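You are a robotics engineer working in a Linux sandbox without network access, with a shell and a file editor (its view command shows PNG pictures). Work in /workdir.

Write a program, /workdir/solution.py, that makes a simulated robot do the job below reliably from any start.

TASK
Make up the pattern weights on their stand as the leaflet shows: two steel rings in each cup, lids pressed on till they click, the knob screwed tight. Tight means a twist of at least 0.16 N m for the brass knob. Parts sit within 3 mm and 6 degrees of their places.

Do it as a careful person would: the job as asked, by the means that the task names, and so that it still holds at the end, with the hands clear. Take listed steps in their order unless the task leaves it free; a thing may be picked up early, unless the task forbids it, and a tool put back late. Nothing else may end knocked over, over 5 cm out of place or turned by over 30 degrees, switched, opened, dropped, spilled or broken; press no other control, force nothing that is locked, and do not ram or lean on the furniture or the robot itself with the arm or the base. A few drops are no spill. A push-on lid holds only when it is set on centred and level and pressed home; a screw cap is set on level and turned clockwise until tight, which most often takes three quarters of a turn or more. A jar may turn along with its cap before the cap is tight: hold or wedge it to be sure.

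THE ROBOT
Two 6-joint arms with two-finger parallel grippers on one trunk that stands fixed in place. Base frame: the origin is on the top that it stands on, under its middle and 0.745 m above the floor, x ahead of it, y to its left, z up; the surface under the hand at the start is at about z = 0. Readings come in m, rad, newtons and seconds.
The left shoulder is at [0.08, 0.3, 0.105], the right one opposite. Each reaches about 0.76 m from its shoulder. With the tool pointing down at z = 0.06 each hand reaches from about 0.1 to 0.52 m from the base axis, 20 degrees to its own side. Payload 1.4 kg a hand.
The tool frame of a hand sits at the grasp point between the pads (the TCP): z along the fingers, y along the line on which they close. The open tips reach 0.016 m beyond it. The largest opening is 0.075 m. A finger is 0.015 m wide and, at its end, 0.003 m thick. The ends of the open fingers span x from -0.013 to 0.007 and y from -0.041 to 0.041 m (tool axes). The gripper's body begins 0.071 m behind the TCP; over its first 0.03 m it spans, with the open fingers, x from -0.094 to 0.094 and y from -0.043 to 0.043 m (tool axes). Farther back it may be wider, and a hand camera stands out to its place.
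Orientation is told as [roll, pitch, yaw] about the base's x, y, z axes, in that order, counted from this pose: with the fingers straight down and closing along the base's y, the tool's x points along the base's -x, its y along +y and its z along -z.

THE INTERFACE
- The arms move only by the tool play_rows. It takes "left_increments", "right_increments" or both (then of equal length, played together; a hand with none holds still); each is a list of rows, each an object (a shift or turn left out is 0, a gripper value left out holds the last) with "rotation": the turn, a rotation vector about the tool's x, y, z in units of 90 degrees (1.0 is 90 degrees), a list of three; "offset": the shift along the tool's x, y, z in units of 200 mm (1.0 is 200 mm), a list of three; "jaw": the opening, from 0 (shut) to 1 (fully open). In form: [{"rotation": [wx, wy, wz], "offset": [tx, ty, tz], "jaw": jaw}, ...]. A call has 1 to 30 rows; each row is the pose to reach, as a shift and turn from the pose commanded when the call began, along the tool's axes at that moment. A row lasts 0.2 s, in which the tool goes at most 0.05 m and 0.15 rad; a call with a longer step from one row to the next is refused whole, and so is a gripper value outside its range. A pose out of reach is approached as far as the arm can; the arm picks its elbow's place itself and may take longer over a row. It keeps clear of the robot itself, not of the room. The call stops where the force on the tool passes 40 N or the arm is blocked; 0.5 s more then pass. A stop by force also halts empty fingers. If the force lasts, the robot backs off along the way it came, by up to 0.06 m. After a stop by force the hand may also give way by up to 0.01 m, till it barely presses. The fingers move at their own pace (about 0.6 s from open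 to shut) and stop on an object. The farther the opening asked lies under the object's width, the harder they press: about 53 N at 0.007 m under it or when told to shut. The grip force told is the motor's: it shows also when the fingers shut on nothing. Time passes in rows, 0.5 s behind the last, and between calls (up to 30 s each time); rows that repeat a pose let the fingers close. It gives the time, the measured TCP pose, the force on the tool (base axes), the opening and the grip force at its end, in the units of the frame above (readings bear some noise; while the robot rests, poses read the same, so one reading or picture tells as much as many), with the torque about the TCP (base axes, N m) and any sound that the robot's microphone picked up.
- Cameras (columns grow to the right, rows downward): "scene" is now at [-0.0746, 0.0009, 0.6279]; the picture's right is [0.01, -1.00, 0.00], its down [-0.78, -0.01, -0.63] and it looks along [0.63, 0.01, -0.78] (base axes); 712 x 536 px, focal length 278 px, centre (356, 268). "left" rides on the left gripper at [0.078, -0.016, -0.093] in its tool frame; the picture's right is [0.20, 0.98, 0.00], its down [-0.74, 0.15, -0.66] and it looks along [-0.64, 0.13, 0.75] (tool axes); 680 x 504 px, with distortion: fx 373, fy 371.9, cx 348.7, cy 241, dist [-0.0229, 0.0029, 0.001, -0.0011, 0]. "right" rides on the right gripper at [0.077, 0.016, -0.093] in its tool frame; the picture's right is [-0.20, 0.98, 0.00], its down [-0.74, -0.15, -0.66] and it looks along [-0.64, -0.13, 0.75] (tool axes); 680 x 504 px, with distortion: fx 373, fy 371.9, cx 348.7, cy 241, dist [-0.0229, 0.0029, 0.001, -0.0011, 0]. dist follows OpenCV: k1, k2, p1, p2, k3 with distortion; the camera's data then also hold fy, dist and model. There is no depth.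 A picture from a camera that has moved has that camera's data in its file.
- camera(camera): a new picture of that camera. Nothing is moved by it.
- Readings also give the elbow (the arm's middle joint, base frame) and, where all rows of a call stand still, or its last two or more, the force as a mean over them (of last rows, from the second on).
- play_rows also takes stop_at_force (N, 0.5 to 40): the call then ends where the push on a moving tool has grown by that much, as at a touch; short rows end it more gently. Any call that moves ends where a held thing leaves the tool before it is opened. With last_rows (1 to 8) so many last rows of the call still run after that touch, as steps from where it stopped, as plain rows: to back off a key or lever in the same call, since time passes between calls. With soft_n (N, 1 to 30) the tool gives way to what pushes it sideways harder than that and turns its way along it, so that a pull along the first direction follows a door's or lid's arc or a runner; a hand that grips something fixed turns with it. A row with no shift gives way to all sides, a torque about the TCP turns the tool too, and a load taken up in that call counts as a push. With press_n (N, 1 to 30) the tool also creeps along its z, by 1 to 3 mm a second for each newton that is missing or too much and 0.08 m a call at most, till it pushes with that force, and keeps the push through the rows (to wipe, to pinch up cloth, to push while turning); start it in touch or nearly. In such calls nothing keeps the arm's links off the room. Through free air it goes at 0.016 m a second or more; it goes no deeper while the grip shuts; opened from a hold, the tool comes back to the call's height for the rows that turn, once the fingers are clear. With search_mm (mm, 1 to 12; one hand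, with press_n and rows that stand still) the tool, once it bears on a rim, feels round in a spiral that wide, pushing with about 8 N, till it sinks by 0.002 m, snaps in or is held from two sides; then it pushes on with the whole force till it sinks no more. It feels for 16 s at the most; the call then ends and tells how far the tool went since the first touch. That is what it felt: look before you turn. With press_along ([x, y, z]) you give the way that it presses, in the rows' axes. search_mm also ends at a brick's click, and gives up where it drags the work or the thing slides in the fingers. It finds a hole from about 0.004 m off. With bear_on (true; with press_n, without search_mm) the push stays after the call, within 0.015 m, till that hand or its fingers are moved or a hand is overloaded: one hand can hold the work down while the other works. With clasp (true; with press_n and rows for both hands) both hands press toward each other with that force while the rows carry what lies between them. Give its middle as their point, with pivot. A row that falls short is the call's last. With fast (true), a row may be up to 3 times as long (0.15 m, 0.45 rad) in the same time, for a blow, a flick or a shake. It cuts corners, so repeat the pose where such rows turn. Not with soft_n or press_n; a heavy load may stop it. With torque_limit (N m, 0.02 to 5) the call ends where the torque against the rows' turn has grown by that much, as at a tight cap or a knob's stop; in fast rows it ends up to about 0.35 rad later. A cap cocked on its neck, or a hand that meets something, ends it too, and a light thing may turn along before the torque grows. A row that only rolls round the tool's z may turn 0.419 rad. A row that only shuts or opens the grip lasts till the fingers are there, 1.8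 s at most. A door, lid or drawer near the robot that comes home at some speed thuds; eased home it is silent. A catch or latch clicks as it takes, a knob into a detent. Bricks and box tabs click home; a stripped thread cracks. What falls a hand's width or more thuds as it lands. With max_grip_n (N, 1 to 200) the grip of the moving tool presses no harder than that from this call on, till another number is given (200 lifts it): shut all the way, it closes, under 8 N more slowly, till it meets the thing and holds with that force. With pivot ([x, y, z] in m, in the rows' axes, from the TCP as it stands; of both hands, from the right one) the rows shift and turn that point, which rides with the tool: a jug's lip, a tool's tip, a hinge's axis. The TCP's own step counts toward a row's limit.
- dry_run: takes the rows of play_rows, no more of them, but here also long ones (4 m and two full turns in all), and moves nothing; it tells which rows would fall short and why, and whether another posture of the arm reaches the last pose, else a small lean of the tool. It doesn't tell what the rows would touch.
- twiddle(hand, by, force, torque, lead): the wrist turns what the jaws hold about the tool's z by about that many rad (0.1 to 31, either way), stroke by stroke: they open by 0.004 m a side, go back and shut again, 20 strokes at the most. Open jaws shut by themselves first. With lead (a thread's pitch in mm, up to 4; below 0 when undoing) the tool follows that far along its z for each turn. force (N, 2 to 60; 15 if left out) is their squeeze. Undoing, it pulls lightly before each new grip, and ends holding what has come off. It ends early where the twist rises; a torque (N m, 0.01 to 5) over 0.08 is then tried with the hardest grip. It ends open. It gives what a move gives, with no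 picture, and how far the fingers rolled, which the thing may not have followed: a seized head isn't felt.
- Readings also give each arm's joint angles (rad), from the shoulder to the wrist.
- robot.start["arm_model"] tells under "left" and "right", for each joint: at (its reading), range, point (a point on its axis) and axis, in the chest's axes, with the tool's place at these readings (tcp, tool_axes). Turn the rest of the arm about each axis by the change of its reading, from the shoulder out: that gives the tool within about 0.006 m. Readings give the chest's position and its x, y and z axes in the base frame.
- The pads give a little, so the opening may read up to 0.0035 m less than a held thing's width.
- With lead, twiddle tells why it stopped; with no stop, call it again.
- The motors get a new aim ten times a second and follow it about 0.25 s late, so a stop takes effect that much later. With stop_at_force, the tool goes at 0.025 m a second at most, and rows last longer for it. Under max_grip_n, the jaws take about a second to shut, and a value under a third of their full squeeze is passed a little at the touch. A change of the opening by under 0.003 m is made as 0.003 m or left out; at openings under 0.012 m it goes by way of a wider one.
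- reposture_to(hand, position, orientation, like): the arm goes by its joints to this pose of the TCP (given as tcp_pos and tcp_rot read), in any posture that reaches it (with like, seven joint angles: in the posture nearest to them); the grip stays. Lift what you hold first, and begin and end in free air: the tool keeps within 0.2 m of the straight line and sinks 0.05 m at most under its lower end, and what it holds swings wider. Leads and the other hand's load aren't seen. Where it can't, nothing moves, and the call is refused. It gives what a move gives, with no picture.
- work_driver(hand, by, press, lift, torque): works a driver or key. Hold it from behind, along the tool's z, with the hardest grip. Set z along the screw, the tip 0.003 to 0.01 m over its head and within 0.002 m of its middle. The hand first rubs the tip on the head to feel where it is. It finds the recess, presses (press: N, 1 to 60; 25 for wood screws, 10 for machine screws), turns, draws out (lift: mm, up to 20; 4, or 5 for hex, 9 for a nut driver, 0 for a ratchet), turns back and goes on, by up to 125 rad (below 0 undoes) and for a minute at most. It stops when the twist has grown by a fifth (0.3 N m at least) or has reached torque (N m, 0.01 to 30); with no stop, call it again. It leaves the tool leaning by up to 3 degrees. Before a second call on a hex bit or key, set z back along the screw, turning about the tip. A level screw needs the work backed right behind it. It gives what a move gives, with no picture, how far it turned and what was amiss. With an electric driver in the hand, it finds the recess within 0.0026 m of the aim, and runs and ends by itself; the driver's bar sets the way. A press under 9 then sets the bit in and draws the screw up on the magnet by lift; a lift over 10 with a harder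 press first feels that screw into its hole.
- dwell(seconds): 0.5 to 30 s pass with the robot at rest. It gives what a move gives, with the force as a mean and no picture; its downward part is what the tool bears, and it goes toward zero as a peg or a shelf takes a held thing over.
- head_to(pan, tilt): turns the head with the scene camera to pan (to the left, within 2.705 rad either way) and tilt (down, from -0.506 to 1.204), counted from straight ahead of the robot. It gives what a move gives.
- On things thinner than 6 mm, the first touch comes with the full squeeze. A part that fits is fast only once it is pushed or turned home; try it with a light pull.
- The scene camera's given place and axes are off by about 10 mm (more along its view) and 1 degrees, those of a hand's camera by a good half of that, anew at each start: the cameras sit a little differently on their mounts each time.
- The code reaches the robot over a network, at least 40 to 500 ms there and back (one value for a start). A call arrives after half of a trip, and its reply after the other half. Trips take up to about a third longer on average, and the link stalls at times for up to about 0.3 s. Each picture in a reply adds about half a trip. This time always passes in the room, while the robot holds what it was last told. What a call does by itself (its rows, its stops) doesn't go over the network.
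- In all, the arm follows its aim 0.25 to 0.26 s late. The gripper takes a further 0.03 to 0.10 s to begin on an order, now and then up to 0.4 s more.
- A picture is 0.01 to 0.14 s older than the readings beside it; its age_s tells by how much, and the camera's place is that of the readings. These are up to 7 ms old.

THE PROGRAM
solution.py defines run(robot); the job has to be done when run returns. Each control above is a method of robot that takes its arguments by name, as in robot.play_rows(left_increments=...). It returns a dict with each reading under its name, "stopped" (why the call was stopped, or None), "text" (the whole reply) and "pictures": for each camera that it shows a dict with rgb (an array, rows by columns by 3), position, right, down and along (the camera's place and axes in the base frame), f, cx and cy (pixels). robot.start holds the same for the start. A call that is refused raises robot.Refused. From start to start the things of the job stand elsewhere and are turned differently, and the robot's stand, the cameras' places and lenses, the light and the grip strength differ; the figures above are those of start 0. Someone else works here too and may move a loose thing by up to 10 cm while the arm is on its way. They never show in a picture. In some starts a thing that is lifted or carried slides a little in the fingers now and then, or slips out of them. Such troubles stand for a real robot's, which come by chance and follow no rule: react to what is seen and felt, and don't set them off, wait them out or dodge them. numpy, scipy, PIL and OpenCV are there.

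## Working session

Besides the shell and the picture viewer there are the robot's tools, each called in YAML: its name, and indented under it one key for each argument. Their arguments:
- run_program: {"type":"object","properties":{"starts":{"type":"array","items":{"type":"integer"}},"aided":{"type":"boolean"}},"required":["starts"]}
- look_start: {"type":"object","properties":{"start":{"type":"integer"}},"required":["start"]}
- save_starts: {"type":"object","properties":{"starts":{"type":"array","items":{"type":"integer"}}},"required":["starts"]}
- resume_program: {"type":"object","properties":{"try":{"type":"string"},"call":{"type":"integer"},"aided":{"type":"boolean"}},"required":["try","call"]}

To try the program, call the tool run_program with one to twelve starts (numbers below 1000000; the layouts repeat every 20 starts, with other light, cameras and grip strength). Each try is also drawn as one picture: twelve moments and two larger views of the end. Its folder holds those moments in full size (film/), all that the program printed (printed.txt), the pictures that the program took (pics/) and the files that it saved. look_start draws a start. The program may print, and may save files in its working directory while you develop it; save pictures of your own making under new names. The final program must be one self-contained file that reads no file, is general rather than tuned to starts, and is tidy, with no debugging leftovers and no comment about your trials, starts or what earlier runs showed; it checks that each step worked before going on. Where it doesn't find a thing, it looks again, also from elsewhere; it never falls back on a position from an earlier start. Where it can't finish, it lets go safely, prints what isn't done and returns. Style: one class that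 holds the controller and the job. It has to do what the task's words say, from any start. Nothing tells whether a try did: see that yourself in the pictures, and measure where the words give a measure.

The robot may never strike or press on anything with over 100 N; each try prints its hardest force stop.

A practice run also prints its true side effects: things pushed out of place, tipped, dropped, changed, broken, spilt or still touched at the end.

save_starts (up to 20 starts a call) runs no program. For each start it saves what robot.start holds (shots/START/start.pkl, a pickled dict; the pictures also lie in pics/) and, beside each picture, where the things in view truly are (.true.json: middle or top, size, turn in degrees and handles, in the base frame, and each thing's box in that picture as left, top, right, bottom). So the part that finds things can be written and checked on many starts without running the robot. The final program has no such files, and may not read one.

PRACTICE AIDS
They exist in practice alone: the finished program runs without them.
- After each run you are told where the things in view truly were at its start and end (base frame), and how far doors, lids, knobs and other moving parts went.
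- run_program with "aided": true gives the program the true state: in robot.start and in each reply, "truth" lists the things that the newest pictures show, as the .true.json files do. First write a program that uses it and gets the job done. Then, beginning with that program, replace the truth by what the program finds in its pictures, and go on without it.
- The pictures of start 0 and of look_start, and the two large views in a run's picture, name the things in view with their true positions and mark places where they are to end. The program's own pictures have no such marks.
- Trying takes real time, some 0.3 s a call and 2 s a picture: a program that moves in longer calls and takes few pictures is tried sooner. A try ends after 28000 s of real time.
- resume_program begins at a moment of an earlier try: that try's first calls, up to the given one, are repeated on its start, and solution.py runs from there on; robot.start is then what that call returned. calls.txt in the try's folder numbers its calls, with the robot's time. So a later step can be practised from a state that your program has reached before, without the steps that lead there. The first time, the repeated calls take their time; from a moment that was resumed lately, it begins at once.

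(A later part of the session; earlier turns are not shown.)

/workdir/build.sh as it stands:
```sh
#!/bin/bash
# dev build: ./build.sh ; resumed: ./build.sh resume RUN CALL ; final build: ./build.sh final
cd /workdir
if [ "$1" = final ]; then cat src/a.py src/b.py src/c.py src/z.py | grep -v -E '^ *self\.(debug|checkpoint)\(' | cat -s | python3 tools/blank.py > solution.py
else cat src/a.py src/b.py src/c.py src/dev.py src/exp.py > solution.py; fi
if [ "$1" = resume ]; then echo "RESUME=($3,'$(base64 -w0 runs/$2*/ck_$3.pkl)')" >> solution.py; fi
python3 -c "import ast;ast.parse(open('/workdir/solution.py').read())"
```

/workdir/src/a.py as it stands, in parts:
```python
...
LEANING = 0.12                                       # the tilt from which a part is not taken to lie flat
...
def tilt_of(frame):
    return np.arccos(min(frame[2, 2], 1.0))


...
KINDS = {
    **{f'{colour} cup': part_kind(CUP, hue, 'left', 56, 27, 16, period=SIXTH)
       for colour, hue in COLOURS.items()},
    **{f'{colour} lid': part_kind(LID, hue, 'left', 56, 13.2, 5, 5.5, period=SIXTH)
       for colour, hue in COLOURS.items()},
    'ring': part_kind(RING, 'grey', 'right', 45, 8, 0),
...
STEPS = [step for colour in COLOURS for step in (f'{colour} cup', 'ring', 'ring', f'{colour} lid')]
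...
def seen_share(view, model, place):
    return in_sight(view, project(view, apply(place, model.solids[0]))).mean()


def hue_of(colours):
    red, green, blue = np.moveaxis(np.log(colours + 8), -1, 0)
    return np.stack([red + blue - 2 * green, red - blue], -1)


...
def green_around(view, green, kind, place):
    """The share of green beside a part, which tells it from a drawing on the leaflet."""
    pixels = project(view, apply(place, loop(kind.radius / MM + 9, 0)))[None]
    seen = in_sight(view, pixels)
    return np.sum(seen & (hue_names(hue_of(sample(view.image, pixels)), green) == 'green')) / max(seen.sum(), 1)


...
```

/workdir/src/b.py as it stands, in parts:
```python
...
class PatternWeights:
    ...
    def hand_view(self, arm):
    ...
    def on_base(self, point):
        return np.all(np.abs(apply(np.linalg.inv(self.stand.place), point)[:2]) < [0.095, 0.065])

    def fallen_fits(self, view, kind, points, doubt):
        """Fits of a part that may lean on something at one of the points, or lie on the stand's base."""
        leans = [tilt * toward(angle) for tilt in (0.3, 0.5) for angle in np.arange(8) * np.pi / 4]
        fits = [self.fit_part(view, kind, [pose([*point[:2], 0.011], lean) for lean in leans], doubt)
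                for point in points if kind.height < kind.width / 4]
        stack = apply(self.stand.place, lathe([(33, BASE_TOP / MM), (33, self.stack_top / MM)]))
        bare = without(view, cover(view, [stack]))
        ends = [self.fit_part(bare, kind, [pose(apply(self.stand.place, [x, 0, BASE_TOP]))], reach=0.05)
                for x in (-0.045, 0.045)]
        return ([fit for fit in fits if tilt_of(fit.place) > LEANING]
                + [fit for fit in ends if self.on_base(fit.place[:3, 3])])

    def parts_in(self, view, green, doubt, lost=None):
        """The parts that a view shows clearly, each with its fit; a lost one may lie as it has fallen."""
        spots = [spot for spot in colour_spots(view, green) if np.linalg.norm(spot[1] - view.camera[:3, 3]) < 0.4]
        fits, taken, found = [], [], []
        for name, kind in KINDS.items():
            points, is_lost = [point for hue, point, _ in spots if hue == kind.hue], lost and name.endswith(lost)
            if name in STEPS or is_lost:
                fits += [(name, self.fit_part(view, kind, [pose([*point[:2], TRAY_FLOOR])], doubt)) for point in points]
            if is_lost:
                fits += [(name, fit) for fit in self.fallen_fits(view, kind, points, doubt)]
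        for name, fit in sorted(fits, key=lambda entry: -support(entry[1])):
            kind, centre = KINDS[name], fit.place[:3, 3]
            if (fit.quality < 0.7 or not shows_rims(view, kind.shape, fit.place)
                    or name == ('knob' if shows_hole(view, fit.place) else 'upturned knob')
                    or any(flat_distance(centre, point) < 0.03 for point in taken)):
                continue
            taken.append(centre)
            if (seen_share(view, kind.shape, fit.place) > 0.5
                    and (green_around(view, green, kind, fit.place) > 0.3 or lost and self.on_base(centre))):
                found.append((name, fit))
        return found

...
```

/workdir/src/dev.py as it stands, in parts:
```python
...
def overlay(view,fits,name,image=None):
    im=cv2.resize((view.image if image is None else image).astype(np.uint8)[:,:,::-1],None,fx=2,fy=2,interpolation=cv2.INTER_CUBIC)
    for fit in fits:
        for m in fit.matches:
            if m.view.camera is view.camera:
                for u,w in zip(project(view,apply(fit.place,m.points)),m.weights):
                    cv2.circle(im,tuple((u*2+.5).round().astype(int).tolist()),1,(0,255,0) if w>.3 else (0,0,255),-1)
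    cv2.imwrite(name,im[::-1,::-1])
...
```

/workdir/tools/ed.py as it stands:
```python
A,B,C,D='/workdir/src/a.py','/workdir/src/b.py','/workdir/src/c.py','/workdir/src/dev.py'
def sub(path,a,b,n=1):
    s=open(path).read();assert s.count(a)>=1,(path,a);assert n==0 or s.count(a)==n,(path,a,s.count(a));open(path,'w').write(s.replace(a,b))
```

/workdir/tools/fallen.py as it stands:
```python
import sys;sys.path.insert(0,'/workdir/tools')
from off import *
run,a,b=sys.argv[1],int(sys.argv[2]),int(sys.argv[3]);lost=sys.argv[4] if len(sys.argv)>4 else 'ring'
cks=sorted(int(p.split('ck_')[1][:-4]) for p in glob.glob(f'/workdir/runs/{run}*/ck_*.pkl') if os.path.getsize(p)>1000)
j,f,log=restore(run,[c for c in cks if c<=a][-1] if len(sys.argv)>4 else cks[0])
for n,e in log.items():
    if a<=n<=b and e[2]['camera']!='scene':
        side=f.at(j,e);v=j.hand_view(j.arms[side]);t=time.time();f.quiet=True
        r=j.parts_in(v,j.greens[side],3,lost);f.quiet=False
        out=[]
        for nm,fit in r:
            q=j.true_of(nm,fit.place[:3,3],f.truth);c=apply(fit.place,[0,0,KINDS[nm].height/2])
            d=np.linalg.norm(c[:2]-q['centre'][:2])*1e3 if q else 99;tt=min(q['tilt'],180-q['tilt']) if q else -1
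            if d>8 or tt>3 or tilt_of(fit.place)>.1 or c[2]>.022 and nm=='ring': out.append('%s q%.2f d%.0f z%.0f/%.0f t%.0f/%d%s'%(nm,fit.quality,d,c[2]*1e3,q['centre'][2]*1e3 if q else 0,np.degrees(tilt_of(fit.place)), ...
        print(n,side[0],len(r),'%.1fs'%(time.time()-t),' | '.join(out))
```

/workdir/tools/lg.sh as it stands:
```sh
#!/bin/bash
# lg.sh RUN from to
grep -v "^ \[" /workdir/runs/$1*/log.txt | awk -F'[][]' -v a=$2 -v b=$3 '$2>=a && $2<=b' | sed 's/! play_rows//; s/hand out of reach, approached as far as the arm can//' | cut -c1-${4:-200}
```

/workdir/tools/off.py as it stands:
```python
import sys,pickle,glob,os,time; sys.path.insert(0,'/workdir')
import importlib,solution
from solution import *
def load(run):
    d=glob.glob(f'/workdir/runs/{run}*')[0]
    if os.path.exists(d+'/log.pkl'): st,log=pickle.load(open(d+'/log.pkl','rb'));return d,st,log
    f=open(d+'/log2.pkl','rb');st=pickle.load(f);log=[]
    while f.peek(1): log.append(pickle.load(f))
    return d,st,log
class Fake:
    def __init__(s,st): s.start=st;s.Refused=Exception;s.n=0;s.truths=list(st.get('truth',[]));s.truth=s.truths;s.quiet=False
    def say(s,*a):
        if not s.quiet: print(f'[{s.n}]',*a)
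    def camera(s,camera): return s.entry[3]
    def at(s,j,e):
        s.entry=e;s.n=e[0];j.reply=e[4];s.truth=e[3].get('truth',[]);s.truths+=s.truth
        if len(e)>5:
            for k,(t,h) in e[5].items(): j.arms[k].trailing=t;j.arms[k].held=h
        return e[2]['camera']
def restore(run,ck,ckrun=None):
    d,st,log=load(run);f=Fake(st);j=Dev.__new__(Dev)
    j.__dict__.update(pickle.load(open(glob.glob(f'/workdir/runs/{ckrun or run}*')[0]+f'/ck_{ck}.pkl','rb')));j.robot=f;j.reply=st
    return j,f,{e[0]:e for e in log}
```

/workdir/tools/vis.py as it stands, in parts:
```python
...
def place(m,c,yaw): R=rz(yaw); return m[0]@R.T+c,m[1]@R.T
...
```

```bash
cd /workdir; cat > tools/showfit.py <<'E'
import sys;sys.path.insert(0,'/workdir/tools')
from off import *
run=sys.argv[1];ns=[int(a) for a in sys.argv[2].split(',')];lost=sys.argv[3] if len(sys.argv)>3 else 'ring'
cks=sorted(int(p.split('ck_')[1][:-4]) for p in glob.glob(f'/workdir/runs/{run}*/ck_*.pkl') if os.path.getsize(p)>1000)
j,f,log=restore(run,[c for c in cks if c<=ns[0]][-1])
ims=[]
for n in ns:
    e=log[n];side=f.at(j,e);v=j.hand_view(j.arms[side]);f.quiet=True
    r=j.parts_in(v,j.greens[side],3,lost)
    overlay(v,[x for _,x in r],'/tmp/x.png');ims.append(cv2.resize(cv2.imread('/tmp/x.png'),None,fx=.62,fy=.62,interpolation=cv2.INTER_AREA))
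while len(ims)%2: ims.append(ims[0]*0)
cv2.imwrite('/workdir/my/t.png',np.vstack([np.hstack(ims[i:i+2]) for i in range(0,len(ims),2)]))
E
python3 tools/showfit.py 063_start1 76,88,96,91
```

```text
(no output)
```

View /workdir/my/t.png

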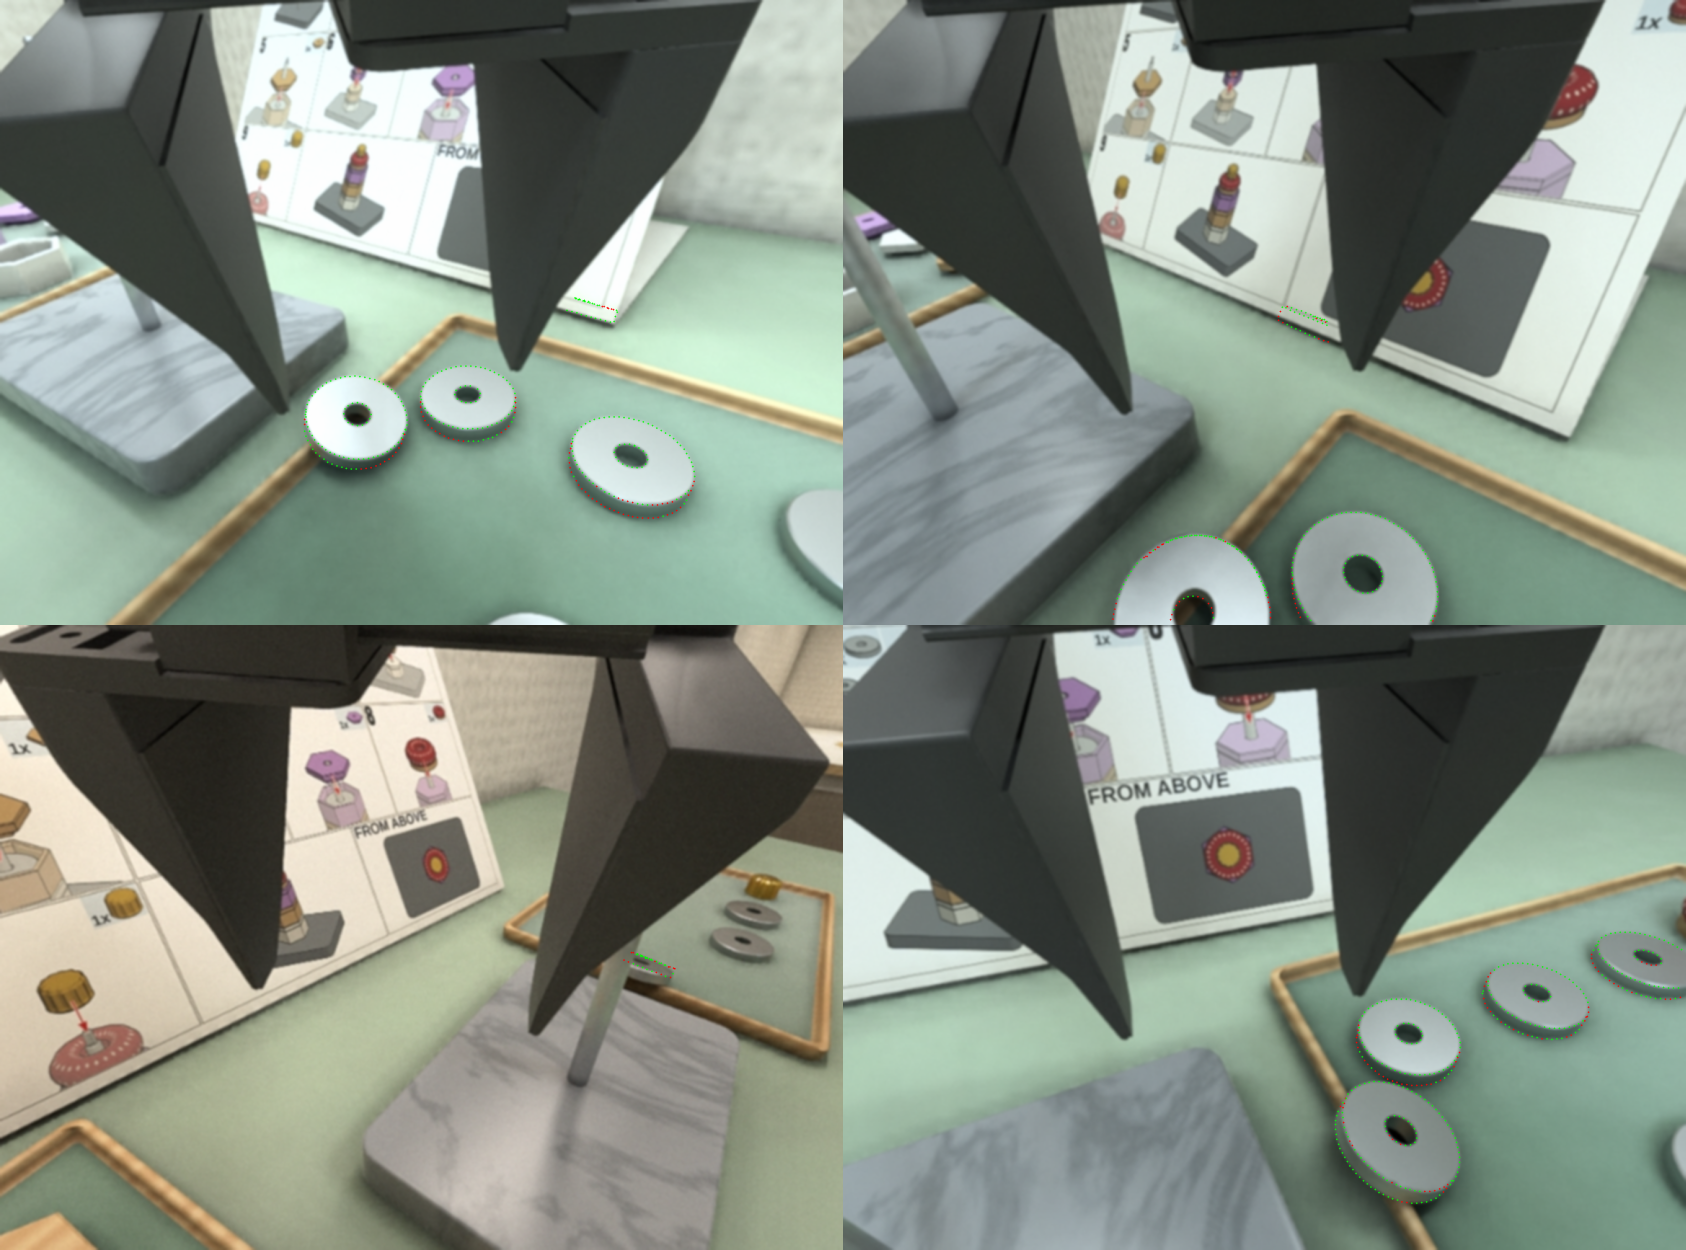

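```bash
cd /workdir; python3 - <<'E'
import sys;sys.path.insert(0,'tools')
from ed import *
sub(A,'''def hue_of(colours):''','''def faces_camera(view, place):
    ray = view.camera[:3, 3] - place[:3, 3]
    return ray @ place[:3, 2] > 0.4 * np.linalg.norm(ray)


def hue_of(colours):''')
sub(B,'''        return ([fit for fit in fits if tilt_of(fit.place) > LEANING]
''','''        return ([fit for fit in fits if tilt_of(fit.place) > LEANING and faces_camera(view, fit.place)
                 and seen_share(view, kind.shape, fit.place) > 0.8]
''')
E
./build.sh; for r in 063_start1; do echo $r; python3 tools/fallen.py $r 60 300 2>&1 | cut -c1-150| tail -70; done
```

```text
063_start1
69 r 4 1.5s ring q0.85 d3 z13/15 t17/17
72 r 8 1.7s ring q0.91 d3 z13/15 t16/17 | knob q0.88 d8 z20/15 t0/0
76 r 3 1.4s ring q0.88 d4 z15/15 t17/17
79 r 6 1.6s ring q0.91 d3 z13/15 t16/17
82 r 2 1.5s ring q0.87 d3 z14/15 t17/17
84 r 5 1.5s ring q0.95 d3 z13/15 t16/17
88 r 1 1.3s 
91 r 4 1.6s ring q0.94 d5 z14/15 t16/17
96 l 0 1.3s 
99 l 0 1.1s 
103 r 0 1.0s 
106 r 0 0.9s 
110 r 1 1.5s 
113 r 4 1.6s 
116 r 2 1.6s ring q0.88 d2 z13/15 t17/17
118 r 5 1.5s ring q0.93 d3 z13/15 t15/17 | ring q0.96 d10 z13/9 t0/0 | ring q0.93 d10 z13/9 t1/0
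121 r 3 1.3s 
123 r 5 1.2s ring q0.92 d2 z14/15 t16/17
126 r 6 1.4s 
128 r 7 1.4s ring q0.89 d3 z13/15 t16/17
132 l 6 1.1s white lid q0.75 d81 z4/12 t2/0 FALSE
134 l 6 1.3s 
137 r 7 1.4s 
139 r 6 1.3s 
143 r 5 1.5s ring q0.88 d4 z14/15 t17/17 | knob q0.70 d8 z19/15 t0/0
147 r 2 1.4s 
161 r 3 1.4s ring q0.87 d2 z14/15 t17/17 | ring q0.92 d3 z28/28 t0/0
164 r 4 1.4s ring q0.95 d4 z13/15 t16/17 | ring q0.98 d8 z13/9 t1/0 | ring q0.96 d10 z12/9 t0/0 | ring q0.98 d9 z12/9 t0/0
168 r 3 1.6s ring q0.87 d2 z13/15 t17/17 | ring q0.85 d3 z27/28 t0/0
170 r 4 1.4s ring q0.99 d10 z13/9 t0/0 | ring q0.91 d3 z12/15 t16/17 | ring q0.84 d3 z27/28 t0/0
174 r 2 1.3s ring q0.75 d4 z28/28 t0/0
176 r 5 1.6s ring q0.92 d5 z14/15 t16/17 | ring q0.88 d4 z27/28 t0/0
180 r 5 1.4s ring q0.88 d3 z14/15 t18/17 | ring q0.75 d4 z28/28 t0/0
182 r 7 1.6s ring q0.91 d3 z13/15 t16/17 | ring q0.94 d9 z4/9 t2/0 | knob q0.89 d10 z21/15 t0/0
186 l 3 1.5s 
189 l 2 1.1s ring q0.73 d6 z30/28 t0/0
194 l 4 1.7s ring q0.75 d5 z28/28 t0/0
197 l 0 1.4s 
200 r 1 1.2s ring q0.73 d5 z29/28 t0/0
202 r 2 1.5s 
207 l 3 1.5s ring q0.79 d6 z29/28 t0/0
210 l 0 1.2s 
214 r 1 1.2s ring q0.92 d2 z14/15 t17/17
216 r 3 1.4s ring q0.87 d5 z28/28 t0/0
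221 r 4 1.5s ring q0.91 d4 z14/15 t18/17 | ring q0.80 d8 z13/9 t1/0
223 r 6 1.5s ring q0.77 d3 z28/28 t0/0
227 l 4 1.1s 
230 l 5 1.1s 
234 r 5 1.2s 
236 r 5 1.1s 
242 r 5 1.1s 
246 r 1 1.0s ring q0.72 d10 z12/9 t1/0
261 r 5 1.3s ring q0.85 d3 z14/15 t18/17 | ring q0.71 d3 z27/28 t0/0
263 r 6 1.2s ring q0.90 d3 z14/15 t16/17 | ring q0.72 d4 z28/28 t0/0 | knob q0.87 d10 z21/15 t0/0
269 r 1 1.5s 
274 r 0 1.1s 
285 r 1 0.8s 
286 l 2 0.7s ring q0.90 d5 z29/28 t0/0
```

```bash
cd /workdir; python3 tools/showfit.py 063_start1 132,161
```

```text
(no output)
```

View /workdir/my/t.png

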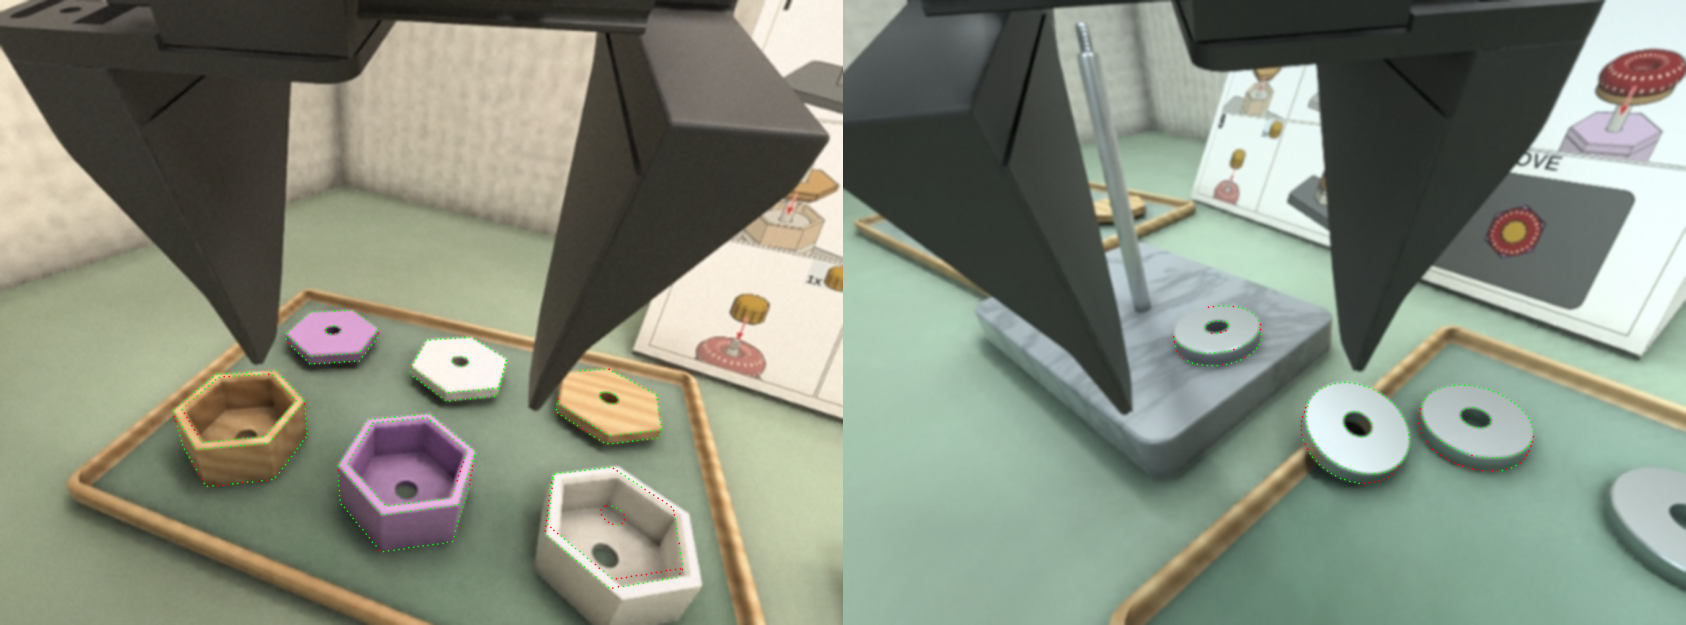

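```bash
cd /workdir; python3 - <<'E'
import sys;sys.path.insert(0,'tools')
from ed import *
sub(B,'''        fits, taken, found = [], [], []
        for name, kind in KINDS.items():
            points, is_lost = [point for hue, point, _ in spots if hue == kind.hue], lost and name.endswith(lost)
            if name in STEPS or is_lost:
''','''        fallen, fits, taken, found = [name for name in KINDS if lost and name.endswith(lost)], [], [], []
        for name, kind in KINDS.items():
            points = [point for hue, point, _ in spots if hue == kind.hue]
            if name in STEPS + fallen:
''')
sub(B,'''            if is_lost:
''','''            if name in fallen:
''')
sub(B,'''            if (seen_share(view, kind.shape, fit.place) > 0.5
                    and (green_around(view, green, kind, fit.place) > 0.3 or lost and self.on_base(centre))):
''','''            on_table = green_around(view, green, kind, fit.place) > 0.3
            if seen_share(view, kind.shape, fit.place) > 0.5 and (on_table or name in fallen and self.on_base(centre)):
''')
E
./build.sh; for r in 063_start2 063_start7; do echo $r; grep -E "SCENARIO|RESULT" runs/$r/log.txt | cut -c1-150;  python3 tools/fallen.py $r 60 330 2>&1 | grep -E "t[0-9]+/[1-9]|FALSE|/28|t[1-9][0-9]/" | cut -c1-150| tail -40; done
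```

```text
063_start2
[66] SCENARIO rim out [355.3 -64.   35. ] [(355, -61, 13, 25)]
[153] RESULT rim out FAILED not found
[172] SCENARIO base edge [332.5 -23.4  53. ] [(357, -59, 12, 23), (329, -40, 13, 153)]
[252] RESULT base edge FAILED not found
[271] SCENARIO rim in [351.3 -81.6  35. ] [(358, -58, 12, 22), (329, -39, 13, 154), (344, -89, 19, 30)]
[355] RESULT rim in FAILED not found
[376] SCENARIO base [329.1  18.5  53. ] [(358, -58, 12, 22), (329, -39, 13, 154), (331, 19, 28, 0), (344, -89, 19, 30)]
[457] RESULT base FAILED not found
[477] SCENARIO overlap [ 362.6 -242.6   48. ] [(358, -58, 12, 22), (365, -238, 15, 16), (329, -39, 13, 154), (331, 19, 28, 0), (340, -92, 17, 26)]
[561] RESULT overlap FAILED not found
72 r 5 1.7s ring q0.94 d1 z11/13 t24/25
78 r 5 1.6s ring q0.93 d1 z11/13 t23/25
82 r 1 1.5s ring q0.77 d1 z11/13 t24/25
85 r 3 1.5s ring q0.87 d1 z11/13 t23/25
113 r 2 1.4s ring q0.85 d1 z8/13 t23/25
121 r 1 1.4s ring q0.92 d0 z10/13 t24/25
124 r 3 1.4s ring q0.94 d2 z10/13 t23/25
195 r 4 1.6s ring q0.74 d4 z8/12 t21/23
275 r 3 1.5s ring q0.83 d1 z17/19 t30/30
277 r 5 1.5s ring q0.91 d3 z9/13 t24/26 | ring q0.88 d1 z17/19 t29/30
280 r 3 1.5s ring q0.80 d1 z16/19 t31/30
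283 r 5 1.6s ring q0.91 d4 z9/13 t24/26 | ring q0.90 d3 z16/19 t29/30
291 r 2 1.5s ring q0.92 d2 z17/19 t29/30
294 r 1 1.3s ring q1.00 d3 z15/19 t34/30
326 r 3 1.3s ring q0.95 d2 z16/19 t29/30
063_start7
[63] SCENARIO base edge [ 370.8 -108.1   53. ] [(377, -132, 11, 160)]
[140] RESULT base edge FAILED not found
[156] SCENARIO rim in [ 349.6 -161.    35. ] [(380, -126, 4, 180), (352, -167, 14, 14)]
[204] RESULT rim in ok [('ring', 359, -6, 180, 53.0, 179)]
[212] SCENARIO base [366.3 -66.3  53. ] [(366, -63, 28, 180), (353, -169, 14, 13)]
    j.say('SCENARIO',label,p*1e3,rings());j.checkpoint(label)
67 r 2 1.6s ring q0.84 d1 z10/11 t18/20
70 r 5 1.6s ring q0.91 d3 z9/11 t18/20
75 r 2 1.6s ring q0.86 d1 z9/11 t18/20
77 r 5 1.7s ring q0.90 d2 z9/11 t18/20
82 r 3 1.3s ring q0.89 d2 z8/11 t18/20
84 r 7 1.7s ring q0.95 d1 z9/11 t18/20
87 r 2 1.3s ring q0.95 d1 z9/11 t18/20
89 r 4 1.3s ring q0.97 d1 z10/11 t18/20
107 r 1 1.3s ring q0.71 d1 z9/11 t18/20
115 r 4 1.4s ring q0.97 d3 z8/11 t18/20
118 r 2 1.0s ring q0.90 d1 z9/11 t18/20
120 r 5 1.3s ring q0.95 d4 z8/11 t18/20
127 r 8 1.6s ring q0.94 d2 z8/11 t18/20
159 r 4 1.5s ring q0.88 d1 z13/14 t15/14
162 r 8 1.7s ring q0.91 d2 z12/14 t14/14 | knob q0.77 d9 z10/15 t0/0
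168 r 2 1.6s ring q0.71 d1 z14/14 t13/14
175 r 3 1.5s ring q0.82 d1 z12/14 t15/14
177 r 6 1.7s ring q0.91 d2 z13/14 t14/14
180 r 3 1.5s ring q0.85 d1 z12/14 t15/14
182 r 6 1.8s ring q0.93 d2 z13/14 t14/14 | pincushion q0.90 d11 z22/18 t1/0
187 r 2 1.6s ring q0.76 d1 z13/14 t14/14
```

run_program:
  starts: [0,1,2,7,8]
  aided: true

```text
start 0: the program ran to its end; ended at 901 s after 350 calls; force stops 0; side effects: weights ring2 is still touched; picture: runs/064_start0/film.png
truly, at the start (base frame, m): weight stand middle [0.395, 0.078, 0.083], turned -102.0 degrees; weight cup middle [0.3, 0.301, 0.018], turned -101.0 degrees; steel ring middle [0.324, -0.131, 0.009], turned -91.0 degrees; steel ring middle [0.419, -0.133, 0.009], turned -91.0 degrees; weight cup middle [0.333, 0.482, 0.018], turned -101.0 degrees; steel ring middle [0.323, -0.203, 0.009], turned -91.0 degrees; steel ring middle [0.418, -0.205, 0.009], turned -91.0 degrees; weight cup middle [0.316, 0.391, 0.018], turned -101.0 degrees; steel ring middle [0.322, -0.275, 0.009], turned -91.0 degrees; steel ring middle [0.417, -0.277, 0.009], turned -91.0 degrees; ring pincushion middle [0.415, -0.346, 0.018], turned -91.0 degrees; weight lid middle [0.415, 0.373, 0.012], turned -101.0 degrees; weight lid middle [0.398, 0.282, 0.012], turned -101.0 degrees; weight lid middle [0.431, 0.463, 0.012], turned -101.0 degrees; brass knob middle [0.32, -0.344, 0.015], turned -91.0 degrees; ring tray middle [0.372, -0.237, 0.007], turned -91.0 degrees
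truly, at the end (base frame, m): weight stand middle [0.395, 0.078, 0.083], turned -102.0 degrees; weight cup middle [0.3, 0.301, 0.018], turned -101.0 degrees; steel ring middle [0.324, -0.132, 0.009], turned -89.0 degrees; steel ring middle [0.419, -0.134, 0.009], turned -91.0 degrees; weight cup middle [0.333, 0.482, 0.018], turned -101.0 degrees; steel ring middle [0.395, 0.078, 0.181], turned -118.0 degrees; steel ring middle [0.418, -0.206, 0.009], turned -91.0 degrees; weight cup middle [0.316, 0.391, 0.018], turned -101.0 degrees; steel ring middle [0.376, -0.021, 0.021], turned -144.0 degrees; steel ring middle [0.417, -0.278, 0.009], turned -91.0 degrees; ring pincushion middle [0.416, -0.347, 0.018], turned -91.0 degrees; weight lid middle [0.415, 0.373, 0.012], turned -101.0 degrees; weight lid middle [0.398, 0.282, 0.012], turned -101.0 degrees; weight lid middle [0.431, 0.463, 0.012], turned -101.0 degrees; pattern weight set leaflet middle [0.621, 0.099, 0.133], turned -89.0 degrees; ring tray middle [0.373, -0.239, 0.007], turned -91.0 degrees

start 1: the program ran to its end; ended at 806 s after 319 calls; force stops 0; side effects: weights ring0 is still touched; picture: runs/064_start1/film.png
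truly, at the start (base frame, m): weight stand middle [0.356, -0.032, 0.083], turned -82.0 degrees; weight cup middle [0.345, 0.164, 0.018], turned -77.0 degrees; steel ring middle [0.325, -0.211, 0.009], turned -85.0 degrees; steel ring middle [0.42, -0.204, 0.009], turned -85.0 degrees; weight cup middle [0.304, 0.344, 0.018], turned -77.0 degrees; steel ring middle [0.331, -0.283, 0.009], turned -85.0 degrees; steel ring middle [0.426, -0.275, 0.009], turned -85.0 degrees; weight cup middle [0.324, 0.254, 0.018], turned -77.0 degrees; steel ring middle [0.337, -0.355, 0.009], turned -85.0 degrees; steel ring middle [0.431, -0.347, 0.009], turned -85.0 degrees; ring pincushion middle [0.437, -0.416, 0.018], turned -85.0 degrees; weight lid middle [0.422, 0.276, 0.012], turned -77.0 degrees; weight lid middle [0.442, 0.187, 0.012], turned -77.0 degrees; weight lid middle [0.401, 0.366, 0.012], turned -77.0 degrees; brass knob middle [0.342, -0.423, 0.015], turned -85.0 degrees; cup tray middle [0.373, 0.265, 0.007], turned -77.0 degrees
truly, at the end (base frame, m): weight stand middle [0.356, -0.032, 0.083], turned -82.0 degrees; weight cup middle [0.345, 0.164, 0.018], turned -77.0 degrees; steel ring middle [0.356, -0.03, 0.182], turned -153.0 degrees; steel ring middle [0.421, -0.204, 0.009], turned -86.0 degrees; weight cup middle [0.304, 0.344, 0.018], turned -77.0 degrees; steel ring middle [0.331, -0.283, 0.009], turned -86.0 degrees; steel ring middle [0.426, -0.276, 0.009], turned -86.0 degrees; weight cup middle [0.324, 0.254, 0.018], turned -77.0 degrees; steel ring middle [0.337, -0.355, 0.009], turned -86.0 degrees; steel ring middle [0.431, -0.347, 0.009], turned -86.0 degrees; ring pincushion middle [0.437, -0.416, 0.018], turned -86.0 degrees; weight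 lid middle [0.422, 0.276, 0.012], turned -77.0 degrees; weight lid middle [0.442, 0.187, 0.012], turned -77.0 degrees; weight lid middle [0.401, 0.366, 0.012], turned -77.0 degrees; brass knob middle [0.342, -0.424, 0.015], turned -86.0 degrees; pattern weight set leaflet middle [0.627, -0.025, 0.133], turned -90.0 degrees

start 2: the program ran to its end; ended at 910 s after 311 calls; force stops 0; side effects: weights ring0 is still touched; picture: runs/064_start2/film.png
truly, at the start (base frame, m): weight stand middle [0.324, 0.078, 0.083], turned -85.0 degrees; weight cup middle [0.236, 0.266, 0.018], turned -91.0 degrees; steel ring middle [0.295, -0.104, 0.009], turned -103.0 degrees; steel ring middle [0.388, -0.125, 0.009], turned -103.0 degrees; steel ring middle [0.279, -0.174, 0.009], turned -103.0 degrees; steel ring middle [0.372, -0.195, 0.009], turned -103.0 degrees; weight cup middle [0.238, 0.358, 0.018], turned -91.0 degrees; steel ring middle [0.263, -0.244, 0.009], turned -103.0 degrees; steel ring middle [0.356, -0.265, 0.009], turned -103.0 degrees; ring pincushion middle [0.34, -0.333, 0.018], turned -103.0 degrees; weight lid middle [0.338, 0.356, 0.012], turned -91.0 degrees; weight lid middle [0.336, 0.264, 0.012], turned -91.0 degrees; weight lid middle [0.34, 0.448, 0.012], turned -91.0 degrees; brass knob middle [0.248, -0.312, 0.015], turned -103.0 degrees; ring tray middle [0.32, -0.217, 0.007], turned -103.0 degrees; cup tray middle [0.288, 0.357, 0.007], turned -91.0 degrees
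truly, at the end (base frame, m): weight stand middle [0.324, 0.078, 0.083], turned -85.0 degrees; weight cup middle [0.236, 0.266, 0.018], turned -91.0 degrees; steel ring middle [0.323, 0.079, 0.181], turned 81.0 degrees; steel ring middle [0.386, -0.125, 0.009], turned -101.0 degrees; weight cup middle [0.24, 0.45, 0.018], turned -91.0 degrees; steel ring middle [0.279, -0.174, 0.009], turned -103.0 degrees; steel ring middle [0.372, -0.195, 0.009], turned -103.0 degrees; weight cup middle [0.238, 0.358, 0.018], turned -91.0 degrees; steel ring middle [0.263, -0.244, 0.009], turned -103.0 degrees; steel ring middle [0.356, -0.265, 0.009], turned -103.0 degrees; ring pincushion middle [0.341, -0.333, 0.018], turned -103.0 degrees; weight lid middle [0.338, 0.356, 0.012], turned -91.0 degrees; weight lid middle [0.336, 0.264, 0.012], turned -91.0 degrees; weight lid middle [0.34, 0.448, 0.012], turned -91.0 degrees; brass knob middle [0.248, -0.312, 0.015], turned -103.0 degrees; cup tray middle [0.288, 0.357, 0.007], turned -91.0 degrees

start 7: the program ran to its end; ended at 799 s after 315 calls; force stops 0; side effects: weights ring2 is still touched; picture: runs/064_start7/film.png
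truly, at the start (base frame, m): weight stand middle [0.36, -0.006, 0.083], turned -84.0 degrees; weight cup middle [0.289, 0.191, 0.018], turned -93.0 degrees; steel ring middle [0.3, -0.196, 0.009], turned -89.0 degrees; steel ring middle [0.395, -0.194, 0.009], turned -89.0 degrees; weight cup middle [0.299, 0.375, 0.018], turned -93.0 degrees; steel ring middle [0.301, -0.268, 0.009], turned -89.0 degrees; steel ring middle [0.396, -0.266, 0.009], turned -89.0 degrees; weight cup middle [0.294, 0.283, 0.018], turned -93.0 degrees; steel ring middle [0.303, -0.34, 0.009], turned -89.0 degrees; steel ring middle [0.398, -0.338, 0.009], turned -89.0 degrees; ring pincushion middle [0.399, -0.407, 0.018], turned -89.0 degrees; weight lid middle [0.394, 0.277, 0.012], turned -93.0 degrees; weight lid middle [0.389, 0.185, 0.012], turned -93.0 degrees; weight lid middle [0.399, 0.369, 0.012], turned -93.0 degrees; brass knob middle [0.304, -0.409, 0.015], turned -89.0 degrees; cup tray middle [0.344, 0.28, 0.007], turned -93.0 degrees
truly, at the end (base frame, m): weight stand middle [0.36, -0.005, 0.083], turned -84.0 degrees; weight cup middle [0.289, 0.191, 0.018], turned -93.0 degrees; steel ring middle [0.169, -0.044, 0.004], turned 27.0 degrees; steel ring middle [0.395, -0.194, 0.009], turned -89.0 degrees; weight cup middle [0.299, 0.375, 0.018], turned -93.0 degrees; steel ring middle [0.359, -0.005, 0.181], turned -92.0 degrees; steel ring middle [0.397, -0.266, 0.009], turned -89.0 degrees; weight cup middle [0.294, 0.283, 0.018], turned -93.0 degrees; steel ring middle [0.303, -0.34, 0.009], turned -89.0 degrees; steel ring middle [0.398, -0.338, 0.009], turned -89.0 degrees; ring pincushion middle [0.399, -0.407, 0.018], turned -89.0 degrees; weight lid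 middle [0.394, 0.277, 0.012], turned -93.0 degrees; weight lid middle [0.389, 0.185, 0.012], turned -93.0 degrees; weight lid middle [0.399, 0.369, 0.012], turned -93.0 degrees; brass knob middle [0.304, -0.409, 0.015], turned -89.0 degrees; pattern weight set leaflet middle [0.613, -0.027, 0.133], turned -91.0 degrees

start 8: the program ran to its end; ended at 1048 s after 359 calls; force stops 0; side effects: weights ring0 is still touched; picture: runs/064_start8/film.png
truly, at the start (base frame, m): weight stand middle [0.388, 0.019, 0.083], turned -105.0 degrees; weight cup middle [0.343, 0.237, 0.018], turned -79.0 degrees; steel ring middle [0.298, -0.173, 0.009], turned -92.0 degrees; steel ring middle [0.393, -0.176, 0.009], turned -92.0 degrees; weight cup middle [0.307, 0.417, 0.018], turned -79.0 degrees; steel ring middle [0.295, -0.244, 0.009], turned -92.0 degrees; steel ring middle [0.39, -0.248, 0.009], turned -92.0 degrees; weight cup middle [0.325, 0.327, 0.018], turned -79.0 degrees; steel ring middle [0.292, -0.316, 0.009], turned -92.0 degrees; steel ring middle [0.387, -0.32, 0.009], turned -92.0 degrees; ring pincushion middle [0.385, -0.389, 0.018], turned -92.0 degrees; weight lid middle [0.423, 0.347, 0.012], turned -79.0 degrees; weight lid middle [0.441, 0.256, 0.012], turned -79.0 degrees; weight lid middle [0.405, 0.437, 0.012], turned -79.0 degrees; brass knob middle [0.29, -0.385, 0.015], turned -92.0 degrees; cup tray middle [0.374, 0.337, 0.007], turned -79.0 degrees
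truly, at the end (base frame, m): weight stand middle [0.388, 0.019, 0.083], turned -105.0 degrees; weight cup middle [0.343, 0.237, 0.018], turned -79.0 degrees; steel ring middle [0.388, 0.019, 0.181], turned 58.0 degrees; steel ring middle [0.394, -0.178, 0.009], turned -92.0 degrees; weight cup middle [0.307, 0.417, 0.018], turned -79.0 degrees; steel ring middle [0.296, -0.247, 0.009], turned -92.0 degrees; steel ring middle [0.391, -0.25, 0.009], turned -92.0 degrees; weight cup middle [0.325, 0.327, 0.018], turned -79.0 degrees; steel ring middle [0.293, -0.319, 0.009], turned -92.0 degrees; steel ring middle [0.388, -0.322, 0.009], turned -92.0 degrees; ring pincushion middle [0.385, -0.392, 0.018], turned -92.0 degrees; weight lid middle [0.423, 0.347, 0.012], turned -79.0 degrees; weight lid middle [0.441, 0.256, 0.012], turned -79.0 degrees; weight lid middle [0.405, 0.437, 0.012], turned -79.0 degrees; brass knob middle [0.29, -0.388, 0.015], turned -92.0 degrees; pattern weight set leaflet middle [0.626, 0.033, 0.133], turned -90.0 degrees
```

```bash
cd /workdir; grep -E "SCENARIO|RESULT|Traceback|FAILED|REFUSED|~force|  ! " runs/064_*/log.txt | cut -c6-190
```

```text
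064_start0/log.txt:[72] SCENARIO base [387.2  19.3  53. ] [(384, 22, 28, 0)]
064_start0/log.txt:[104] RESULT base ok [('ring', 395, 78, 181, -58.0, 1)]
064_start0/log.txt:[112] SCENARIO overlap [ 335.1 -107.9   48. ] [(336, -107, 17, 0)]
064_start0/log.txt:[146] RESULT overlap ok [('ring', 394, 78, 180, -57.0, 1)]
064_start0/log.txt:[155] SCENARIO rim out [374.7 -80.   35. ] [(368, -76, 12, 23)]
064_start0/log.txt:[210] RESULT rim out ok [('ring', 395, 78, 182, -118.0, 1)]
064_start0/log.txt:[219] SCENARIO base edge [378.7 -21.8  53. ] [(376, -21, 21, 61)]
064_start0/log.txt:[275] RESULT base edge FAILED the ring could not be found or gripped
064_start0/log.txt:[297] SCENARIO rim in [374.4 -98.   35. ] [(376, -106, 14, 14), (376, -21, 21, 61)]
064_start0/log.txt:[326]   ! play_rows {'stop_at_force': 8} stopped in row 6 (right hand): the force on the tool changed by as much as was asked; the commanded pose now lies on the row'
064_start0/log.txt:[350] RESULT rim in ok [('ring', 395, 78, 181, -118.0, 1)]
064_start1/log.txt:[58] SCENARIO rim in [ 371.9 -173.5   35. ] [(379, -176, 15, 16)]
064_start1/log.txt:[107] RESULT rim in ok [('ring', 355, -32, 182, -124.0, 1)]
064_start1/log.txt:[116] SCENARIO base [361.8 -92.5  53. ] [(368, -90, 28, 0)]
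064_start1/log.txt:[128]    TAKE FAILED 0.0592
064_start1/log.txt:[160] RESULT base ok [('ring', 356, -32, 181, -152.0, 1)]
064_start1/log.txt:[169] SCENARIO overlap [ 422.8 -182.7   48. ] [(426, -181, 17, 0)]
064_start1/log.txt:[196] RESULT overlap ok [('ring', 355, -32, 182, -153.0, 1)]
064_start1/log.txt:[205] SCENARIO rim out [ 370.3 -155.6   35. ] [(377, -152, 13, 25)]
064_start1/log.txt:[257] RESULT rim out ok [('ring', 355, -31, 180, 148.0, 1)]
064_start1/log.txt:[266] SCENARIO base edge [ 367.3 -134.2   53. ] [(379, -184, 13, 168)]
064_start1/log.txt:[319] RESULT base edge ok [('ring', 356, -30, 182, -153.0, 179)]
064_start2/log.txt:[62]   ! play_rows {} stopped in row 5 (right hand): the held thing left the tool; the commanded pose is now the measured one []
064_start2/log.txt:[67] SCENARIO rim out [355.3 -64.   35. ] [(318, -82, 14, 14)]
064_start2/log.txt:[119] RESULT rim out ok [('ring', 324, 78, 181, -121.0, 1)]
064_start2/log.txt:[128] SCENARIO base edge [332.3 -23.6  53. ] [(332, -78, 15, 163)]
064_start2/log.txt:[181] RESULT base edge ok [('ring', 325, 80, 182, 129.0, 179)]
064_start2/log.txt:[190] SCENARIO rim in [351.3 -81.6  35. ] [(350, -73, 17, 180)]
064_start2/log.txt:[222] RESULT rim in ok [('ring', 324, 79, 181, 129.0, 179)]
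064_start2/log.txt:[229] SCENARIO base [328.9  18.3  53. ] [(332, 19, 28, 180)]
064_start2/log.txt:[241]    TAKE FAILED 0.0593
064_start2/log.txt:[272] RESULT base ok [('ring', 323, 78, 181, 100.0, 180)]
064_start2/log.txt:[280] SCENARIO overlap [ 392.5 -102.4   48. ] [(396, -100, 17, 180)]
064_start2/log.txt:[311] RESULT overlap ok [('ring', 323, 79, 181, 81.0, 179)]
064_start7/log.txt:[64] SCENARIO base edge [ 370.8 -107.7   53. ] [(377, -141, 13, 153)]
064_start7/log.txt:[116] RESULT base edge ok [('ring', 358, -5, 182, 60.0, 179)]
064_start7/log.txt:[125] SCENARIO rim in [ 349.6 -161.    35. ] [(356, -160, 15, 162)]
064_start7/log.txt:[166]   ! play_rows {} stopped in row 6 (right hand): the held thing left the tool; the commanded pose is now the measured one ['heard: thud']
064_start7/log.txt:[166] RESULT rim in no aim [('stand', 360, -6, 83, -84.0, 0)]
064_start7/log.txt:[187] SCENARIO base [366.2 -65.9  53. ] [(169, -44, 4, 180), (368, -66, 28, 0)]
064_start7/log.txt:[216] RESULT base ok [('ring', 359, -5, 182, -32.0, 1)]
064_start7/log.txt:[226] SCENARIO overlap [ 400.8 -171.8   48. ] [(169, -44, 4, 180), (398, -170, 17, 0)]
064_start7/log.txt:[257] RESULT overlap ok [('ring', 358, -5, 182, -32.0, 1)]
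064_start7/log.txt:[266] SCENARIO rim out [ 349.3 -143.    35. ] [(169, -44, 4, 180), (353, -141, 13, 26)]
064_start7/log.txt:[315] RESULT rim out ok [('ring', 359, -5, 181, -92.0, 0)]
064_start8/log.txt:[69] SCENARIO overlap [ 399.9 -154.6   48. ] [(400, -152, 17, 0)]
064_start8/log.txt:[100] RESULT overlap ok [('ring', 387, 20, 181, -70.0, 1)]
064_start8/log.txt:[109] SCENARIO rim out [ 349.5 -122.1   35. ] [(350, -119, 13, 25)]
064_start8/log.txt:[158] RESULT rim out ok [('ring', 388, 18, 182, -122.0, 3)]
064_start8/log.txt:[168] SCENARIO base edge [362.1 -80.2  53. ] [(342, -153, 13, 168)]
064_start8/log.txt:[218] RESULT base edge ok [('ring', 387, 19, 180, 119.0, 178)]
064_start8/log.txt:[228] SCENARIO rim in [ 348.9 -140.1   35. ] [(350, -141, 16, 159)]
064_start8/log.txt:[253]   ! play_rows {} stopped in row 5 (right hand): the held thing left the tool; the commanded pose is now the measured one []
064_start8/log.txt:[253]    TAKE FAILED 0.0
064_start8/log.txt:[305] RESULT rim in ok [('ring', 388, 19, 179, 90.0, 179)]
064_start8/log.txt:[314] SCENARIO base [373.3 -39.7  53. ] [(379, -35, 28, 180)]
064_start8/log.txt:[327]    TAKE FAILED 0.0594
064_start8/log.txt:[359] RESULT base ok [('ring', 388, 19, 181, 58.0, 180)]
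```

```bash
cd /workdir; tools/lg.sh 064_start1 116 145 190; echo; tools/lg.sh 064_start2 229 250 190; echo; tools/lg.sh 064_start8 314 335 190; echo; tools/lg.sh 064_start0 219 276 150 | head -40
```

```text
[116] SCENARIO base [361.8 -92.5  53. ] [(368, -90, 28, 0)]
[116] checkpoint base 279.5
[117]    seek ring [361.8 -92.5  53. ] 21 [ 330. -124.   16.] [ 426. -112.   16.] [310.  30.  16.]
[120]  parts ring:0.77 ring:0.85(364,-91,23 t0)
[122]  parts ring:0.98 ring:0.96 ring:0.77 ring:0.98 ring:0.98
[124]    fetch ring right [365.  -91.4  23.6] 0.85 34
[128]   hover ring q 0.54 [-5.6 -0.9  3.1] blend [-0.8  1.5  0.4]
[128]    TAKE FAILED 0.0592
[131]    seek ring [365.  -91.4  23.6] 22 [ 330. -126.   16.] [ 426. -114.   16.] [416. -16.  16.]
[134]  parts ring:0.75 ring:0.79(364,-90,23 t0) ring:0.72
[136]  parts ring:0.99 ring:0.97 ring:0.79 ring:1.00 ring:0.93
[138]    fetch ring right [364.5 -90.5  23.4] 0.85 62
[142]   hover ring q 0.67 [-1.4  0.8  0.9] blend [-1.   1.2  0.3]
[145]   settle 2 [ 0.2 -0.5  0.4]

[229] SCENARIO base [328.9  18.3  53. ] [(332, 19, 28, 180)]
[229] checkpoint base 655.5
[230]    seek ring [328.9  18.3  53. ] 22 [284. -14.  16.] [378.  -8.  16.] [272. 132.  16.]
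[233]  parts ring:0.75 ring:0.81(332,18,23 t0)
[235]  parts ring:0.95 ring:0.95 ring:0.73 ring:0.80(328,18,25 t0)
[237]    fetch ring right [332.8  20.2  22.4] 0.85 50
[241]   hover ring q 0.44 [ 4.   6.2 -1.1] blend [-0.1  2.   1. ]
[241]    TAKE FAILED 0.0593
[244]    seek ring [332.8  20.2  22.4] 22 [378.  -8.  16.] [284. -14.  16.] [368. 142.  16.]
[247]  parts ring:0.99 ring:0.84(331,17,23 t0)
[250]  parts ring:0.81(331,17,23 t0) ring:0.79 ring:0.72

[314] SCENARIO base [373.3 -39.7  53. ] [(379, -35, 28, 180)]
[314] checkpoint base 910.9
[315]    seek ring [373.3 -39.7  53. ] 25 [344. -38.  16.] [434. -62.  16.] [384. 104.  16.]
[318]  parts ring:0.91 ring:0.88(379,-35,22 t0)
[321]  parts ring:0.93 ring:0.92(377,-35,24 t0) ring:0.87 ring:0.96 ring:0.75
[323]    fetch ring right [379.5 -34.9  22.7] 0.85 40
[327]   hover ring q 0.54 [-5.3 -2.2  4.1] blend [-0.1  1.1  1. ]
[327]    TAKE FAILED 0.0594
[330]    seek ring [379.5 -34.9  22.7] 27 [342. -38.  16.] [434. -62.  16.] [354.  22.  16.]
[333]  parts ring:0.86 ring:0.90(379,-34,23 t0)

[219] SCENARIO base edge [378.7 -21.8  53. ] [(376, -21, 21, 61)]
[219] checkpoint base edge 559.1
[220]    seek ring [378.7 -21.8  53. ] 19 [414.  -8.  16.] [322.  12.  16.] [518. -40.  16.]
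[223]  parts 
[226]  parts ring:0.76
[231]  parts ring:0.89
[234]  parts ring:0.90 ring:0.76 ring:0.95
[239]  parts 
[242]  parts ring:0.84 ring:0.95 ring:0.90
[245]   ~play right 26 from [-87.2 -24.6 165.8 113.6 156.8  -0.7] to [ 42.3  90.1  63.1 144.  146.5 -31.5] off [  0.2   4.9 -10.    7.2   2.1  -1.4]
[246]   ~play right 4 from [ 42.5  93.8  55.6 149.3 148.1 -32.6] to [ 42.3  90.1  63.1 144.  146.5 -31.5] off [ 0.1 -3.5  8.9 -6.9  0.2  0. ]
[247]  parts 
[250]  parts ring:0.91
[255]  parts 
[258]  parts ring:0.94 ring:0.74
[262]  parts wooden lid:0.92
[265]  parts 
[270]  parts ring:0.72(378,-18,16 t41)
[273]  parts ring:0.87 ring:0.82
[275] RESULT base edge FAILED the ring could not be found or gripped
[275]    fetch ring right [ 328.8 -206.3    3.3] 0.7 19
```

```bash
cd /workdir; cp src/exp_job.py src/exp.py; cat src/exp.py; cp -r src src_bak_8; ./build.sh; du -sh runs; df -h /workdir | tail -1
```

```text
def experiment(j):
    if RESUME and not hasattr(j,'done'): j.done=STEPS[:-1]
    j.do_job()
19G	runs
/dev/vda        252G   21G   61G  25% /
```

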